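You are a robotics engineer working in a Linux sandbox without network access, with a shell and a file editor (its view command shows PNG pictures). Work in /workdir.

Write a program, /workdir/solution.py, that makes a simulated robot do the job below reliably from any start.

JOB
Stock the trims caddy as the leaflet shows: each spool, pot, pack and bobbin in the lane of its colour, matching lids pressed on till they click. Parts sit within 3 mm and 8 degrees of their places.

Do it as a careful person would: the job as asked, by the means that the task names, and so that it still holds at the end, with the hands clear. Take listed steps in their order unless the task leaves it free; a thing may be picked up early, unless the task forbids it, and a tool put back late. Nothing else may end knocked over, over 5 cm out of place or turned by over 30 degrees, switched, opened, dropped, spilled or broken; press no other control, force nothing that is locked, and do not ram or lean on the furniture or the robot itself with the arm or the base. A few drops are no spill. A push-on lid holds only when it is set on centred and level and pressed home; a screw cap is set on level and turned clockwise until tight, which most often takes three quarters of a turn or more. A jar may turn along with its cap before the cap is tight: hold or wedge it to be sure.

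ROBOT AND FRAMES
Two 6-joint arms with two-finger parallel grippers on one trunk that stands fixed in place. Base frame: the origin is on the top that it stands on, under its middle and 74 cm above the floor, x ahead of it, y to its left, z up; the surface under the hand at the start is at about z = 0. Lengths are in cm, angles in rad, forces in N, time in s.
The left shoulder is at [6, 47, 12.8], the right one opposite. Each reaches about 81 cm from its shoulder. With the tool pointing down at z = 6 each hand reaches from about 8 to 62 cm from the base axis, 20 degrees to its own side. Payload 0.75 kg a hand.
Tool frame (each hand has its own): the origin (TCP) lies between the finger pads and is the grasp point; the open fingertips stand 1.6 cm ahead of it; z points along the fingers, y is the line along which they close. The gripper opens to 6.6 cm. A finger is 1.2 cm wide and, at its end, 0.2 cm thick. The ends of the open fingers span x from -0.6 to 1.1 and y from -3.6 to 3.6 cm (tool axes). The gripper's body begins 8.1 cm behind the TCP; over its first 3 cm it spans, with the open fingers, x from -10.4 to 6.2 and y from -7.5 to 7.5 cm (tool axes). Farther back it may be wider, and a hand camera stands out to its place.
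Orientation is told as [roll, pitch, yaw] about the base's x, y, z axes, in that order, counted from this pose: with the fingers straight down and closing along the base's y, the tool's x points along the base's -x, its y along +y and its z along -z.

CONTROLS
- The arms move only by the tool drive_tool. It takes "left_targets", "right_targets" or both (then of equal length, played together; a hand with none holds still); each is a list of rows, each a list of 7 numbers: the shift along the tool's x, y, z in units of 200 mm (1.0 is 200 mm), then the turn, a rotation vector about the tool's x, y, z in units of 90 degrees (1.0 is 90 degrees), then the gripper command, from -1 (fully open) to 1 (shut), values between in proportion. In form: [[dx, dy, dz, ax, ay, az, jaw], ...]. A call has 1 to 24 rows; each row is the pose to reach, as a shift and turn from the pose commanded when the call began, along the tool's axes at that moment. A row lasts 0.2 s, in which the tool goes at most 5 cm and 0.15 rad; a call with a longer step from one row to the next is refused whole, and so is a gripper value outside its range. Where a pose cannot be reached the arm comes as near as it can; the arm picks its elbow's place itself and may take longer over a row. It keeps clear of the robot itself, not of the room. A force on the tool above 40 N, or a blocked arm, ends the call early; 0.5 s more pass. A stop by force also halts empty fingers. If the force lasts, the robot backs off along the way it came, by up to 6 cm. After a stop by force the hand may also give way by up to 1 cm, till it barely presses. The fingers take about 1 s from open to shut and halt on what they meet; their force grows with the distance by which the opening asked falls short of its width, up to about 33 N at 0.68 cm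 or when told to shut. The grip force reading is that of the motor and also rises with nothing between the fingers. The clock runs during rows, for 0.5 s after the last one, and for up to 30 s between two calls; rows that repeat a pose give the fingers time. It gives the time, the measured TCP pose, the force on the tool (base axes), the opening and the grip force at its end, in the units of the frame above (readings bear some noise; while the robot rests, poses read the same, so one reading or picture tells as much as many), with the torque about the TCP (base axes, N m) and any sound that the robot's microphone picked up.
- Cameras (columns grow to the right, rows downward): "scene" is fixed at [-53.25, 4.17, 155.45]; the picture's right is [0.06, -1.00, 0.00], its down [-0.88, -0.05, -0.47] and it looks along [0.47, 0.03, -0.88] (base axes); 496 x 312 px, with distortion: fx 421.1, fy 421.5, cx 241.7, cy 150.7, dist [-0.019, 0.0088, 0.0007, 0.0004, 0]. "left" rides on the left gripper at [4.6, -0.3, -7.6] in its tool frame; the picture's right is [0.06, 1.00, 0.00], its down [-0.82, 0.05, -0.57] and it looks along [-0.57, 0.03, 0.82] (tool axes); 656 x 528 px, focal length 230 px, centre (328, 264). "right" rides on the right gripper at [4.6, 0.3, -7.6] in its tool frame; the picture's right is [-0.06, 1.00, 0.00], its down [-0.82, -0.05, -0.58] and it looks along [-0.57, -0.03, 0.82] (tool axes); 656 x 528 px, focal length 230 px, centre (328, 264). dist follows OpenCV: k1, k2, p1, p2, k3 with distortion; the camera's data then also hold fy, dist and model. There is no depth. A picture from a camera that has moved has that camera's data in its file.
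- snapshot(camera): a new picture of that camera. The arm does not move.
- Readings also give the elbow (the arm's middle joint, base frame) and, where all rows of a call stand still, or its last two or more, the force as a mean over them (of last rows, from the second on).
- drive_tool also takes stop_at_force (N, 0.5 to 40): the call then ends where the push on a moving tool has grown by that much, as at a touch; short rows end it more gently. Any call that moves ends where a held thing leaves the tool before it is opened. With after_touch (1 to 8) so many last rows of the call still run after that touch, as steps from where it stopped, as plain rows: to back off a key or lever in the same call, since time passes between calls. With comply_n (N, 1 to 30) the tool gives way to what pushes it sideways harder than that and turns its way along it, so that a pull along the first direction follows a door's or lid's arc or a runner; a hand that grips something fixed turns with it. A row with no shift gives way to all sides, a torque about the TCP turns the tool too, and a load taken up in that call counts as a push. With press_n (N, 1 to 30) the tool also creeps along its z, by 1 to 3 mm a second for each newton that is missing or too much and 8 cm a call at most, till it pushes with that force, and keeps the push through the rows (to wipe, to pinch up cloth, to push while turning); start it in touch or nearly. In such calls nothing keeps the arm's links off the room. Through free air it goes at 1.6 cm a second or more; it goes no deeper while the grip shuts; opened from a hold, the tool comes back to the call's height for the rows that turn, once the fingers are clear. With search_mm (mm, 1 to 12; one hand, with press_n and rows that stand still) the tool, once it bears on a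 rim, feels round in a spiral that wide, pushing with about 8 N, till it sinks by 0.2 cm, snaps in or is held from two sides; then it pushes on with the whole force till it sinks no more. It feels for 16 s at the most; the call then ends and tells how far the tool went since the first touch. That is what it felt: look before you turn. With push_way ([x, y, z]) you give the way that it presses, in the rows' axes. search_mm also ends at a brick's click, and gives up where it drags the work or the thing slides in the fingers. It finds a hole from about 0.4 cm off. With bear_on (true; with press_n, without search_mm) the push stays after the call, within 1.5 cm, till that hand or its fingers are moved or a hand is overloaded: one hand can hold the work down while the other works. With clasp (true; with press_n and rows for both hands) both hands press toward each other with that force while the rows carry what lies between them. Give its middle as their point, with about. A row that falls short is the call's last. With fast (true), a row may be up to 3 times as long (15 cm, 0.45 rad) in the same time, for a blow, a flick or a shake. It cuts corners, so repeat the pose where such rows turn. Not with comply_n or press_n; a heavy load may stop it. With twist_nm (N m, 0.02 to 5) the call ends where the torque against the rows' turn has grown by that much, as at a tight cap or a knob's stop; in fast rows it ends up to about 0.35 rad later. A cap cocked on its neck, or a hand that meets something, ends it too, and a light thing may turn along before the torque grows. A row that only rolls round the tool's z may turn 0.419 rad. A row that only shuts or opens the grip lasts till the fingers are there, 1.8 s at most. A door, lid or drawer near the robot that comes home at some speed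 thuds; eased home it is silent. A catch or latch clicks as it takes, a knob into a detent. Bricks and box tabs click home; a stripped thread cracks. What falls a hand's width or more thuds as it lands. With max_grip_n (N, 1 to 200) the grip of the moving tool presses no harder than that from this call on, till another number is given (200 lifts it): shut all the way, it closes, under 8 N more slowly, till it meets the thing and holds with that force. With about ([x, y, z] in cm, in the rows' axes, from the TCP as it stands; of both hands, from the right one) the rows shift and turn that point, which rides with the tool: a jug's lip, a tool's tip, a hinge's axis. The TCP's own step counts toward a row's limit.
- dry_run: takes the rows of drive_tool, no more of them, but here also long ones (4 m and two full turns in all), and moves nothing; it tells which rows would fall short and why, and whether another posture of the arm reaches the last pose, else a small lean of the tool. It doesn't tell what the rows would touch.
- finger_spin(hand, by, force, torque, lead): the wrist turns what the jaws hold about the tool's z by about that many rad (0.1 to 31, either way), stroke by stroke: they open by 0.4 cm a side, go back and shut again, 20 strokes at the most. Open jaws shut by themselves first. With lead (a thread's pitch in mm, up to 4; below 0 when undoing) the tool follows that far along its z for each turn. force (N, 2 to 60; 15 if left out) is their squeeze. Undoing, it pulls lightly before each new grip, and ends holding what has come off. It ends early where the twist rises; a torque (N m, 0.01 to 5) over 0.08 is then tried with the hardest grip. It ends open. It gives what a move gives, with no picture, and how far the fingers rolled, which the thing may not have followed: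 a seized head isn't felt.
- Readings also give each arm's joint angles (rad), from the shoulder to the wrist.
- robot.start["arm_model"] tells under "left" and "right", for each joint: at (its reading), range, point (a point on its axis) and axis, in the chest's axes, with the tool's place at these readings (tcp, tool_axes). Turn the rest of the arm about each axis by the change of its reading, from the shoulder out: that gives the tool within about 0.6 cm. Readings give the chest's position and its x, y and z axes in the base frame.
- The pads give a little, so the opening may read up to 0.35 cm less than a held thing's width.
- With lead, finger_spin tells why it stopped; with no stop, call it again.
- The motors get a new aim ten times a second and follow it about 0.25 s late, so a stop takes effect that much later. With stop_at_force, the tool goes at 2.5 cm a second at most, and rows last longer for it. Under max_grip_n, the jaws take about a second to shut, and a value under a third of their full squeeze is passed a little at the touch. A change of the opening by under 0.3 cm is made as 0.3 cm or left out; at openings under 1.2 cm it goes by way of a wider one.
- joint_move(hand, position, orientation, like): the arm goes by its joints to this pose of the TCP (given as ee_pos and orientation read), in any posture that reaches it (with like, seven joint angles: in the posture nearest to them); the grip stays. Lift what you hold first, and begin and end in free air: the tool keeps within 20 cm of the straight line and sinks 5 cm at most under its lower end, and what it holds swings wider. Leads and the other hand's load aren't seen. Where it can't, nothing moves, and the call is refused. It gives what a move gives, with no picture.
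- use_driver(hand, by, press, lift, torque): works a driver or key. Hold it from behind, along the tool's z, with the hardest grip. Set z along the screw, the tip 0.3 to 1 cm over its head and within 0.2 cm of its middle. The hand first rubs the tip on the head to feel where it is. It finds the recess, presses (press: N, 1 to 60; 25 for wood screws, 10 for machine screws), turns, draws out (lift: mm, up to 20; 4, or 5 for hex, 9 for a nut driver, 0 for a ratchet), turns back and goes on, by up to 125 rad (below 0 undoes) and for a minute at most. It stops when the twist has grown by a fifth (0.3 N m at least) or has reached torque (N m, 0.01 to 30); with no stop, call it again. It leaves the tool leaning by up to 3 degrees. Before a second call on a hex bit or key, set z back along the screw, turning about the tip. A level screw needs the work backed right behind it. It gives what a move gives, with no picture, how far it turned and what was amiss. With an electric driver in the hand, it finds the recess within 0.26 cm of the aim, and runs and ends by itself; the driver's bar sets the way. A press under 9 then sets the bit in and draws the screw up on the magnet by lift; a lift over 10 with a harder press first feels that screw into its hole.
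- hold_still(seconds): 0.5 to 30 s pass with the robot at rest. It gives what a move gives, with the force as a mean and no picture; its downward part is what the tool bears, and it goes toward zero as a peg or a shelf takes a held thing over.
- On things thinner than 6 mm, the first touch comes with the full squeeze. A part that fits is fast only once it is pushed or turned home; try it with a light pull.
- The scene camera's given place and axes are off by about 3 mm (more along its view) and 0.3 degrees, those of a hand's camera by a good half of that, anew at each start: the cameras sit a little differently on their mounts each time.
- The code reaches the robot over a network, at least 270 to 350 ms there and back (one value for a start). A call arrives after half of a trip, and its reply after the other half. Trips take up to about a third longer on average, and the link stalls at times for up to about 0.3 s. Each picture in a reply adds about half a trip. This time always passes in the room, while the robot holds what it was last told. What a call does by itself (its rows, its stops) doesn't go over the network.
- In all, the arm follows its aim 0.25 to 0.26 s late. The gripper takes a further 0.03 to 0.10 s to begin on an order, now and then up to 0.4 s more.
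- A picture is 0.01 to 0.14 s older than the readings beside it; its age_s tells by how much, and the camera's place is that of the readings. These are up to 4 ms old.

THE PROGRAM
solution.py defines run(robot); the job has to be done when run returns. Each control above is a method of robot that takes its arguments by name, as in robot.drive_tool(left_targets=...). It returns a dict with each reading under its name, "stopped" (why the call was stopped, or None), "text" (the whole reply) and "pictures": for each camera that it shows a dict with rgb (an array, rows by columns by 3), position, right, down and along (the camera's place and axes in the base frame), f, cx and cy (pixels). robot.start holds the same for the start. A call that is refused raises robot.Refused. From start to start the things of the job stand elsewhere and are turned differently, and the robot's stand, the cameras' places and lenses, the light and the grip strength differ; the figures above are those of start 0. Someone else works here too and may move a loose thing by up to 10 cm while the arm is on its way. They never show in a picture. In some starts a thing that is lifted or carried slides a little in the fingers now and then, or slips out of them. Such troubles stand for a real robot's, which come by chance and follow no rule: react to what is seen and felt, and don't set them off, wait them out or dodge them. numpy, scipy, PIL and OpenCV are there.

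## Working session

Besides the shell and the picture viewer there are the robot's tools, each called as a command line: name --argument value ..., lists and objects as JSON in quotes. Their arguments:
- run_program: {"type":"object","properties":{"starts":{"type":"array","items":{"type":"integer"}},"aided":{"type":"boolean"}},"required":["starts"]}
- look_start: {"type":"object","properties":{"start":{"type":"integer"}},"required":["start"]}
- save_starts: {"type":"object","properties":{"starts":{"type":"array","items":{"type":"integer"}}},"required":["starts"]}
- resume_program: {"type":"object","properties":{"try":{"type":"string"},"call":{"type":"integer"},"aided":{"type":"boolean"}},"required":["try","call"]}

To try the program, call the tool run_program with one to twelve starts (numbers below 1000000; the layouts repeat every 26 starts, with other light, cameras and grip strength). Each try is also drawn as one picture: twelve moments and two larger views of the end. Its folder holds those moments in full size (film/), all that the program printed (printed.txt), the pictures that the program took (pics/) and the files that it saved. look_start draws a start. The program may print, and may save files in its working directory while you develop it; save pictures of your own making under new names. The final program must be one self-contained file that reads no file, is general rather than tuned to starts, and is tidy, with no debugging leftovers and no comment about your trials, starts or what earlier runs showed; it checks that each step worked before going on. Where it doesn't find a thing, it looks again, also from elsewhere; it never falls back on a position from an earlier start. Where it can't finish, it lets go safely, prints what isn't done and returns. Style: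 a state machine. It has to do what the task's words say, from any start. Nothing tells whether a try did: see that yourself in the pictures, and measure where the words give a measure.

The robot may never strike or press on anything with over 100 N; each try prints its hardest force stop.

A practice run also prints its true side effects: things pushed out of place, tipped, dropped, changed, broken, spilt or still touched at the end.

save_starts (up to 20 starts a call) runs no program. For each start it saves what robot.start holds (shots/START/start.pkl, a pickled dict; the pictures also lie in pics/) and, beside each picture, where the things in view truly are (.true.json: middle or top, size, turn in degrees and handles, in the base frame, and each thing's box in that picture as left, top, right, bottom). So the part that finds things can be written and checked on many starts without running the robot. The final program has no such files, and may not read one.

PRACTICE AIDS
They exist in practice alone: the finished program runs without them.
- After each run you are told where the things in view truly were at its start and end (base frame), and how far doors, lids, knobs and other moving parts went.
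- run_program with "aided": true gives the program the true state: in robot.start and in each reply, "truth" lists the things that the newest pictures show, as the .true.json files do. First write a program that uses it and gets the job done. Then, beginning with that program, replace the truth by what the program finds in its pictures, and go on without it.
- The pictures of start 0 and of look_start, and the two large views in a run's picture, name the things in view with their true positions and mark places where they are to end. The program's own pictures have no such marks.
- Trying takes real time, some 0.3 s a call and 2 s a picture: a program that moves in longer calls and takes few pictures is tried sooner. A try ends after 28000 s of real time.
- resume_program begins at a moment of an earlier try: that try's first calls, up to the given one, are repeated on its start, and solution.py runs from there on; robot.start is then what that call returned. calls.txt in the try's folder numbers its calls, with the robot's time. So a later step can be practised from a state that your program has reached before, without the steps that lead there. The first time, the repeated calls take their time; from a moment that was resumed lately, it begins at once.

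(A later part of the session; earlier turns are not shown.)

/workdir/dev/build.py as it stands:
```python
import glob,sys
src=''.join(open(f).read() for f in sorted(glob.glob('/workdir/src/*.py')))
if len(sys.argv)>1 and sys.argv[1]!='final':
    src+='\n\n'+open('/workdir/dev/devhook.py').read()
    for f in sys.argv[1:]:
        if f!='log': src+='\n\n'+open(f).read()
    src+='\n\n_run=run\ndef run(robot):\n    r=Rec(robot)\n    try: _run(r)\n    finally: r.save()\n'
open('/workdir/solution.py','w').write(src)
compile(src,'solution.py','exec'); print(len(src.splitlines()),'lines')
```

```bash
cd /workdir && cat src/j_job.py
```

```text
# ---------------------------------------------------------------- the job

MOST_SETBACKS, MOST_SEARCHES, MOST_PRESSES, MOST_CHOICES = 9, 4, 3, 200
PACK_GRIP = 16


class Job:
    """The state machine. Each state is a method that returns the next one, or None at the end.

    wake -> survey -> choose -> approach -> grasp -> carry -> insert -> release -> choose ... -> inspect -> finish
    From choose it also goes to seek and press, from carry to set_down, and after any setback to recover.
    """

    def __init__(self, robot):
        self.robot, self.scene = robot, Scene(robot)
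        self.arm = self.scene.arms[0]
        self.part = self.move = self.hold = self.place = None
        self.surveys = self.choices = self.inspections = self.patience = 0

    def run(self):
        state, failures = self.wake, 0
        while state and failures < 6:
            try:
                state, failures = state(), 0
            except (Setback, ValueError, self.robot.Refused) as setback:
                print(f"{self.part.name if self.part else state.__name__}: {setback}")
                if self.part:
                    self.part.setbacks += 1
                failures += 1
                state = self.recover if failures < 4 and state != self.finish else self.finish
        left = [part.name for part in self.scene.parts if not part.done]
        print("Not done: " + ", ".join(left) if left else "The caddy is stocked.")

    # ------------------------------------------------------------ states

    def wake(self):
        """Bring both arms to their parking places and set their cameras' white balance."""
        for arm in self.scene.arms:
            travel(self.scene, arm, view_pose(arm, *PARKED))
            arm.table_colour = table_colour([arm.picture()["rgb"], self.robot.start["pictures"][arm.side]["rgb"]])
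        return self.survey

    def survey(self):
        self.surveys += 1
        if self.surveys > 3:
            return self.finish
        survey(self.scene, [(0, 0, 0), (-5, 0, 2), (3, 0, 3)][self.surveys - 1])
        return self.choose

    def choose(self):
        """Take the next part in the leaflet's order, once every part that went missing has been looked for."""
        self.choices += 1
        if self.choices > MOST_CHOICES:
            return self.finish
        for self.part in self.scene.parts:
            if self.part.pose is None and self.part.searches < 2:
                return self.seek
        waiting = [part for part in self.scene.parts if not part.done and part.setbacks < MOST_SETBACKS
                   and part.presses < MOST_PRESSES and (part.pose is not None or part.searches < MOST_SEARCHES)
                   and (part.kind != "lid" or self.scene.part("pot", part.colour).seated)]
        if not waiting:
            self.part = None
            return self.inspect
        self.part = min(waiting, key=lambda part: (KINDS.index(part.kind), part.setbacks // 3))
        return self.seek if self.part.pose is None else self.press if self.part.seated else self.approach

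    def seek(self):
        """Look for a part round the place where it was last seen, or else all over the table."""
        scene, part = self.scene, self.part
        part.searches += 1
        if part.last_seen is not None and part.searches % 2:
            views = self.look_round(part.last_seen, 4, 19 + part.searches)
            xs, ys = part.last_seen[:2, None] + (-15, 15)
        else:
            views, offset = [], shift(*(part.searches - 2) * np.array([-1, 0, 1.0]))
            for self.arm in (self.arm, scene.other(self.arm)):
                views += tour(scene, self.arm, [offset @ view_pose(self.arm, *place) for place in (OVERVIEW, *SWEEP)])
            xs, ys = TABLE_XS, 0.88 * scene.sides()
        self.review(views)
        near_caddy = part.last_seen is not None and np.linalg.norm(part.last_seen - scene.caddy.pose[:3, 3]) < 20
        if part.pose is None and near_caddy:
            rummage(scene, part, self.by_caddy(views))
        find(scene, views, xs, ys)
        return self.choose

    def approach(self):
        """Bring a hand over the part and see that it is still there."""
        scene, part = self.scene, self.part
        self.move = plan_move(scene, part)
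        if self.move is None:
            part.lose()
            raise Setback("there is no way to take it to its place")
        self.arm = arm = self.move.arm
        part.failed_grasps.append(self.move.tool(part.pose))
        park(scene, scene.other(arm))
        arm.opening = OPEN
        travel(scene, arm, self.move.tool(part.pose) @ shift(z=-STANDOFF))
        views = [scene.look(arm)]
        if self.caddy_has_moved(views[0]):
            return self.find_caddy
        support = self.follow_part(views)
        arm.opening = self.move.grip.openings()[0]
        arm.slide(self.move.tool(part.pose) @ shift(z=-3.8))
        self.follow_part(views + [scene.look(arm)], 0.7 * support)
        return self.grasp

    def grasp(self):
        arm, part, grip = self.arm, self.part, self.move.grip
        target = self.move.tool(part.pose)
        arm.slide(target @ shift(z=-1.3), 0.8)
        arm.slide(target, 0.5)
        arm.settle(target)
        miss = step_between(target, arm.pose)
        part.lose()
        if np.linalg.norm(miss[:3]) > 0.5:
            raise Setback("the fingers met something on the way")
        arm.grip(0, PACK_GRIP if part.kind == "pack" else FULL_GRIP)
        if not -0.55 < arm.gap - grip.widths[0] < 0.15:
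            arm.grip(grip.openings()[0])
            raise Setback("the fingers did not close on it")
        self.hold = invert(grip.poses[0] @ nudge(miss * (1, 0, 1, 0, 1, 0)))
        self.patience = min(part.setbacks + 3, MOST_SETBACKS)
        arm.slide(shift(z=2.5) @ arm.pose, 0.8)
        arm.withdraw(shift(z=3) @ arm.pose)
        part.failed_grasps.pop()
        self.look_at_load()
        return self.carry

    def carry(self):
        """Bring the part over its seat, or over a rest on the table if it has to be taken anew."""
        scene, arm, part = self.scene, self.arm, self.part
        grip = Grips(invert(self.hold)[None], self.move.grip.widths, np.zeros(1))
        seating = self.move.rest is None
        goal = scene.caddy.pose @ part.seat if seating else self.move.rest
        costs, turned = reach_for(scene, arm, part, goal, grip, seating)
        if costs[0] > self.move.cost + 12 or part.setbacks >= self.patience:
            seating, turned = False, [any_rest(scene, arm, part, grip)]
        load = carry(self.hold, part.shape.skin)
        travel(scene, arm, shift(z=STANDOFF if seating else 4) @ turned[0] @ grip.poses[0], load)
        view = self.look_at_load()
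        if self.caddy_has_moved(view):
            return self.find_caddy
        self.place = invert(scene.caddy.pose) @ turned[0] if seating else turned[0]
        return self.insert if seating else self.set_down

    def set_down(self):
        arm, target = self.arm, self.place @ invert(self.hold)
        arm.slide(shift(z=1) @ target, 0.8)
        arm.slide(shift(z=-0.15) @ target, 0.3)
        self.part.pose, self.part.failed_grasps = shift(*(arm.pose @ self.hold - self.place)[:2, 3]) @ self.place, []
        self.part.transfers += 1
        self.part.setbacks += self.part.transfers > 3
        self.let_go()
        return self.choose

    def insert(self):
        """Lower the part on to its pin or into its pocket, aiming by pictures that show both.

        A pack that is held by its faces swings in the fingers if one end catches, so it gets a lighter touch.
        """
        scene, arm, part = self.scene, self.arm, self.part
        mouth, seat = part.depth, scene.caddy.pose @ self.place
        entered = mouth - (0.15 if part.kind == "lid" else 0.3)
        hinged = part.kind == "pack" and abs(self.hold[1, 1]) > 0.7

        def height():
            return (arm.pose @ self.hold - seat)[2, 3]

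        def lower(to, speed=0.3):
            arm.slide(shift(z=to) @ seat @ invert(self.hold), speed)

        def sight():
            view = self.look_at_load()
            fit = scene.caddy.sight(view, self.mask(view), scene.caddy.pose, 0.2)
            if fit.support > 0.35:
                scene.move_caddy(fit.pose)
                seat[:] = fit.pose @ self.place
            return fit.support > 0.35

        for peck in range(4):
            lower(mouth + 2.3, 0.8)
            if not sight():
                return self.find_caddy
            arm.clicked = False
            for step in (1.6, 0.95, 0.3, -0.5):
                lower(mouth + step)
            if height() > entered and arm.force[2] < (3.5 if hinged else 7):
                lower(mouth - 0.9)
            if height() > entered and peck > (part.kind == "lid") and not hinged:
                arm.feel()
            for again in (False, True) if height() < entered else ():
                lower(-0.1, 0.4)
                if part.kind == "lid":
                    arm.push((7, 13, 19, 24, 28, 32, 36))
                    return self.release
                if hinged and height() > 0.18 and arm.force[2] > 6:
                    self.patience = 0
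                    raise Setback("it is wedged")
                if again:
                    arm.push((5,))
                sight()
                if height() < 0.3:
                    return self.release
                if height() > 0.9 or arm.force[2] > 9:
                    break
            arm.withdraw(shift(z=mouth + 3 - height()) @ arm.pose, 0.8)
        raise Setback("it does not go in")

    def release(self):
        """Let go of the part and see that it sits where it should. A pack's slant shows only from the side."""
        part = self.part
        part.pose, part.presses = self.arm.pose @ self.hold, 0
        self.let_go()
        view = self.scene.look(self.arm)
        part.clicked = self.arm.clicked
        if not self.confirm(part, [] if part.kind == "pack" else self.by_caddy([view])):
            raise Setback("it does not show in its place")
        print(f"{part.name}: in place")
        return self.choose

    def press(self):
        """Press a lid that has not clicked yet with the shut fingertips."""
        scene, lid = self.scene, self.part
        self.move = plan_press(scene, lid)
        self.arm = arm = self.move.arm
        park(scene, scene.other(arm))
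        arm.opening = OPEN
        travel(scene, arm, shift(z=4) @ self.move.tool(lid.pose))
        if self.caddy_has_moved(scene.look(arm)):
            return self.find_caddy
        arm.grip(0)
        arm.clicked = False
        for height, speed in ((1.5, 0.8), (0.5, 0.3), (-0.1, 0.3)):
            arm.slide(shift(z=height) @ self.move.tool(lid.pose), speed)
        arm.push((14, 42) if lid.presses else (10, 17, 23, 28))
        lid.presses += 1
        arm.slide(shift(z=4) @ self.move.tool(lid.pose), 0.8)
        arm.grip(OPEN)
        view = scene.look(arm)
        lid.clicked = arm.clicked
        if not self.confirm(lid, self.by_caddy([view])) or not lid.clicked:
            raise Setback("it is not pressed home")
        return self.choose

    def find_caddy(self):
        """Find the caddy again, from higher up."""
        scene, arm = self.scene, self.arm
        load = carry(self.hold, self.part.shape.skin) if arm.holding else None
        middle = scene.caddy.pose[:3, 3]
        for dx, dy in ((0, 6), (-7, 12), (7, 12)):
            try:
                travel(scene, arm, shift(*middle[:2]) @ view_pose(arm, 4 + dx, dy, 20, -0.3, 0.2), load)
            except Setback:
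                continue
            view = scene.look(arm)
            found = search_caddy(view, self.mask(view, seated=False))
            if found:
                scene.move_caddy(found[1].pose)
                self.part.setbacks += 1
                return self.recover
        raise Setback("the caddy is not to be seen")

    def inspect(self):
        """Look over the whole caddy once more, and go back to whatever is not in its place."""
        self.inspections += 1
        seated = [part for part in self.scene.parts if part.seated]
        if self.inspections > 3 or not seated:
            return self.finish
        views = self.look_round(self.scene.caddy.pose[:3, 3], 4, 22)
        self.review(views)
        views = self.by_caddy(views)
        for part in seated:
            covered = part.kind == "pot" and self.scene.part("lid", part.colour).seated
            if not covered and not self.confirm(part, views):
                print(f"{part.name}: no longer in its place")
        return self.finish if all(part.seated for part in seated) else self.choose

    def recover(self):
        """Get clear after a setback, and go on with the part if it is still in the hand."""
        arm, part = self.arm, self.part
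        if self.scene.leaflet.pose is None:
            return self.survey
        if arm.holding:
            arm.withdraw(shift(z=max(0.0, 10 - (arm.pose @ self.hold)[2, 3])) @ arm.pose, 0.8)
            return self.carry if part.setbacks < MOST_SETBACKS + 3 else self.finish
        if arm.opening == 0:
            part.last_seen = arm.pose[:3, 3] * (1, 1, 0) + 2 * UP
            arm.grip(self.move.grip.openings()[0])
        if arm.pose[2, 3] < 9:
            arm.withdraw(arm.pose @ shift(z=-3.5), 0.8)
        return self.choose

    def finish(self):
        """Lower whatever is still held, let go and take both hands away."""
        arm = self.arm
        if arm.holding:
            gap = self.scene.gap_under(self.part.shape, arm.pose @ self.hold)
            arm.slide(shift(z=-gap) @ arm.pose, 0.5, touching=True, stop_at_force=15)
            self.let_go()
        for arm in (arm, self.scene.other(arm)):
            park(self.scene, arm)

    # ------------------------------------------------------------ steps that several states share

    def mask(self, view, seated=True):
        """Where a view is free of the fingers, their load and the parts."""
        load = [Body(self.part.shape, view.tool @ self.hold)] if self.arm.holding else []
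        return view.mask(load + [part for part in self.scene.known() if seated or not part.seated])

    def caddy_has_moved(self, view):
        fit = self.scene.caddy.sight(view, self.mask(view), self.scene.caddy.pose, 0.35)
        if fit.count > 150 and fit.support > 0.45:
            self.scene.move_caddy(fit.pose)
        return fit.count > 150 and fit.support < 0.3

    def follow_part(self, views, least=0.0):
        """Correct the part's pose by views from close by, and tell how well they support it."""
        fit = track(self.scene, self.part, views)
        if fit.support < max(FAIR[self.part.kind], least) or distance(fit.pose, self.part.pose) > 1.5:
            self.part.lose()
            raise Setback("it is not where it was")
        self.part.pose = levelled(self.scene, self.part, fit.pose)
        masks = [view.mask(self.scene.before(view, fit.pose, self.part)) for view in views]
        if self.part.kind in ("lid", "pot") and plain_face_is_over(self.part.kind, views, masks, fit.pose):
            self.part.pose = self.part.pose @ frame(OVER)
            raise Setback("it lies the other way up")
        return fit.support

    def look_at_load(self):
        view = self.scene.look(self.arm)
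        fit = fit_held(self.part, view, self.hold)
        if not self.arm.holding:
            raise Setback("it has slipped out")
        if fit.support > 0.3:
            self.hold = invert(view.tool) @ fit.pose
        return view

    def let_go(self):
        arm = self.arm
        arm.grip(self.move.grip.openings()[0])
        arm.withdraw(arm.pose @ shift(z=-2.5), 0.6)
        arm.withdraw(arm.pose @ shift(z=-3))

    def look_round(self, point, count, away):
        """Views of a point from several sides, by the arm that is nearer to it."""
        self.arm = min(self.scene.arms, key=lambda arm: np.linalg.norm(point - arm.shoulder) - 8 * (arm is self.arm))
        park(self.scene, self.scene.other(self.arm))
        return tour(self.scene, self.arm, vantages(self.scene, self.arm, point, count, away))

    def by_caddy(self, views):
        """The views that show the caddy, each moved so that it shows just where it is believed to be."""
        caddy = self.scene.caddy
        fits = [(view, caddy.sight(view, self.mask(view), caddy.pose, 0.25))
                for view in views if distance(view.pose, caddy.pose) < 36]
        return [view.moved(caddy.pose @ invert(fit.pose)) for view, fit in fits if fit.support > 0.3 and fit.count > 60]

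    def check_seat(self, part, views):
        if is_seated(self.scene, part, views):
            part.seated, part.pose = True, self.scene.caddy.pose @ part.seat
            return True
        return False

    def confirm(self, part, views):
        """See that a part is on its seat, from more sides if need be. If it is not, it counts as lost."""
        if not (self.check_seat(part, views)
                or self.check_seat(part, self.by_caddy(self.look_round(part.pose[:3, 3], 4, 19)))):
            part.lose()
        return part.seated

    def review(self, views):
        """Bring the scene up to date with new views: the caddy, missing parts on their seats and moved parts."""
        scene = self.scene
        for view in views:
            found = self.caddy_has_moved(view) and search_caddy(view, self.mask(view, seated=False))
            if found:
                scene.move_caddy(found[1].pose)
        placed = self.by_caddy(views)
        for part in scene.parts:
            if part.pose is None:
                self.check_seat(part, placed)
            elif not part.seated and has_gone(scene, part, views):
                part.lose()


def run(robot):
    Job(robot).run()
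```

```bash
cd /workdir && cat dev/t_pack.py | head -50; ls runs | tail -8; python dev/build.py && cp solution.py bak/solution_final_v9.py && cat dev/measure.py && cat dev/ends.py
```

```text
"""Pack insertions in aided runs: true offset when lined up, what was believed, and pecks needed."""
import glob,re,sys
for f in sorted(glob.glob('/workdir/runs/02[2-9]_*/trace.txt')):
    L=open(f).read().split('\n'); part=None; out={}
    for i,l in enumerate(L):
        m=re.search(r'\] approach (\w+ \w+)',l)
        if m: part=m[1]
        if part and part.endswith('pack'):
            if '] insert' in l: out.setdefault(part,[]).append('|')
            m=re.search(r'held #\d+ ([\d.]+)/\d+ .* true seat \[(.*)\]\|(\d+)',l)
            if m and part in out:
                e=[float(x) for x in m[2].split()]
                if 2<e[2]<4.6: out[part].append('%+.0f,%+.0f'%(e[0]*10,e[1]*10))
                elif e[2]<2 and (e[2]>0.25 or int(m[3])>5): out[part].append('(z%.1f t%s)'%(e[2],m[3]))
            if 'feel' in l: out[part].append('F')
    print(f.split('/')[-2],'  '.join(p[0]+' '+' '.join(v[1:]) for p,v in out.items()))
028_start108
028_start72
028_start81
028_start98
029_start108
029_start81
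029_start96
029_start98
2226 lines
import re, sys, numpy as np
SEAT = {"bobbin": (-8.4, 2.3), "pack": (-4.6, 3.9), "pot": (0.8, 3.5), "lid": (0.8, 4.9), "spool": (7.5, 4.7)}
LANE = {"black": -8.2, "pink": 0, "white": 8.2}
for line in open(sys.argv[1]):
    name, text = line.split(":", 1)
    items = re.findall(r"([a-z ]+?) middle \[([^\]]+)\], turned (-?[\d.]+)", text)
    items = [(n.strip(), np.array(eval(p)), float(t)) for n, p, t in items]
    _, c, yaw = items[0]
    a = np.radians(yaw); R = np.array([[np.cos(a), np.sin(a)], [-np.sin(a), np.cos(a)]])
    worst, turn, seen = (0, ""), 0, set()
    for n, p, t in items[1:]:
        colour, kind = n.split()[0], n.split()[-1]
        if kind not in SEAT: continue
        seen.add((colour, kind))
        e = np.r_[R @ (p - c)[:2] - (LANE[colour], SEAT[kind][0]), p[2] - SEAT[kind][1]]
        worst = max(worst, (round(10 * np.linalg.norm(e), 1), n))
        if kind == "pack": turn = max(turn, abs((t - yaw + 90) % 180 - 90))
    print(name, "worst mm", worst, "pack turn", turn, "unlisted", [f"{c} {k}" for c in LANE for k in SEAT if (c, k) not in seen])
"""Contact sheet of the last inspection pictures of tries."""
import sys, glob, cv2, numpy as np
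rows = []
for run in sys.argv[1:]:
    pics = sorted(glob.glob(f"runs/{run}/pics/*.png"), key=lambda p: int(p.split('/')[-1].split('_')[0]))[-4:]
    ims = [cv2.imread(p)[20:360, 90:570] for p in pics[:3]]
    cv2.putText(ims[0], run, (5, 20), 0, 0.7, (0, 255, 255), 2)
    rows.append(np.hstack(ims))
cv2.imwrite("v/a.png", np.vstack(rows))
```

```bash
cd /workdir && python dev/t_pack.py | tail -8; grep -c . runs/029_start108/printed.txt; cat runs/029_start108/printed.txt | head -40
```

```text
028_start108 b +1,+0 (z1.6 t1) (z1.0 t0) | +1,+1 (z1.5 t1) (z1.1 t1) | -1,+2 (z1.7 t1) (z0.8 t1) | -0,+0 (z1.6 t0) (z1.3 t0) -0,+1 (z1.9 t1) (z1.3 t1) +1,+0 (z1.7 t1) (z1.3 t1) +2,+0 (z1.8 t1) (z0.9 t1) | -0,-2 (z1.8 t1) (z1.0 t1)  p +2,+0 (z1.7 t0) (z1.4 t1) (z1.4 t1) +4,+2 (z1.6 t1) (z1.3 t3) +3,+1 (z1.8 t1) (z1.4 t1) (z1.1 t7) (z0.7 t17) (z0.7 t17)  w +1,-1 (z1.6 t1) (z1.2 t1) (z0.5 t1) | +1,-0 (z1.7 t1) (z0.8 t1) | -1,-0 (z1.7 t0) (z0.9 t0) | -2,-1 (z1.6 t0) (z0.8 t0)
028_start72 b +0,-2 (z1.8 t1) (z0.8 t1) | +1,-1 (z1.5 t0) (z1.3 t2) +2,-1 (z1.6 t1) (z1.3 t3) +2,-2 (z1.6 t1) (z1.3 t1) +2,-1 (z1.9 t1) (z1.3 t1) +2,-1 (z1.3 t1) (z0.3 t1) | +0,+0 (z1.7 t1) (z0.8 t1) | -0,+2 (z1.6 t0) (z1.0 t0) | +0,-1 (z1.6 t1) (z0.8 t1)  p -0,-1 (z1.8 t1) (z1.4 t1) +2,+1 (z0.8 t0) | +2,-1 (z1.6 t1) (z0.9 t1) | +4,+1 (z1.9 t0) (z1.1 t0) (z0.5 t1) | +2,-0 (z1.7 t1) (z0.6 t0) | +2,-0 (z1.5 t1) (z1.4 t0) +1,-0 (z1.8 t0) (z0.9 t1)  w -0,+1 +4,+0 (z0.9 t3) (z0.4 t3) (z0.4 t3) | +1,+1 (z1.7 t0) (z0.9 t0) | +2,+2 (z1.5 t1) (z1.1 t1) | +1,-0 (z1.7 t1) (z0.8 t1)
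028_start81 b -1,+2 (z1.9 t1) (z1.4 t1) (z1.4 t1) (z1.4 t1)  p +2,-1 (z1.6 t1) (z1.3 t2) +2,-3 (z1.8 t0) (z1.4 t0) +1,-2 (z1.4 t0) (z1.4 t0) +2,-1 (z1.5 t0) (z1.3 t1) +2,+0 (z1.6 t0) (z1.4 t1) F (z0.7 t17) (z0.7 t17)  w -0,+0 (z1.8 t6) (z1.2 t6) +1,-1 (z1.6 t6) (z1.2 t6) +1,-1 (z1.9 t6) (z1.2 t6) +1,+0 (z1.6 t6) (z1.2 t6) +2,-1 (z1.7 t6) (z1.2 t6) (z1.2 t6) F (z0.7 t19) (z0.7 t19)
028_start98 b +1,-2 (z1.9 t0) (z1.3 t2) +1,-2 (z1.6 t1) (z1.2 t2) +3,-2 (z1.9 t2) (z1.2 t5) +4,-3 (z1.7 t1) (z1.3 t1) +2,-1 (z1.9 t1) (z1.3 t4) F (z0.7 t18) (z0.7 t18)  p +2,+1 (z1.8 t0) (z1.1 t5) | +1,+2 (z1.5 t0) (z0.9 t0) | +2,+1 (z1.6 t1) (z1.3 t0) +1,+1 (z1.7 t1) (z0.9 t1) | +2,-0 (z1.5 t0) (z0.9 t0) | +2,+1 (z1.7 t1) (z1.0 t0)  w +1,-0 (z1.6 t1) (z1.1 t1)
029_start108 b +1,+0 | +2,-1 | -0,+0 | -0,-1 (z0.1 t8) -0,-1 F -0,+1 F -2,+3 F | -0,+0  p +1,+1 | -0,+2 +1,+1 | -0,+1 | -0,+1 -0,-0  w +1,-0 -0,-1 (z0.5 t3) | -2,+1 | -0,+1
029_start81 b -0,+3 | +1,+1 | -0,-1 | -0,-1  p +2,-1 +2,-2 | +1,+0 (z0.3 t0) | +1,-1 | -0,-0  w +3,-1 -2,-1 (z0.3 t0) | +2,+0 | -0,+0 | +1,-1
029_start96 b -0,-0 | +3,-0 | +2,+1 | +1,-0  p +2,+2 -1,+3 F | +2,+0 | +1,+0 | -0,-1  w -0,+0 | -0,+0 | +1,-1 | -0,-2
029_start98 b +0,-3 | +1,-2 | +1,-3 | +1,-1  p +1,-1 | -1,-1 | +1,-1 | -1,-1  w +3,-2 +2,-1 F | -0,+1 | -0,+1 | -1,+1
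2
black pack: it does not go in
Not done: black bobbin, pink bobbin, white bobbin, black pot, pink pot, white pot, black lid, pink lid, white lid, black spool, pink spool, white spool
```

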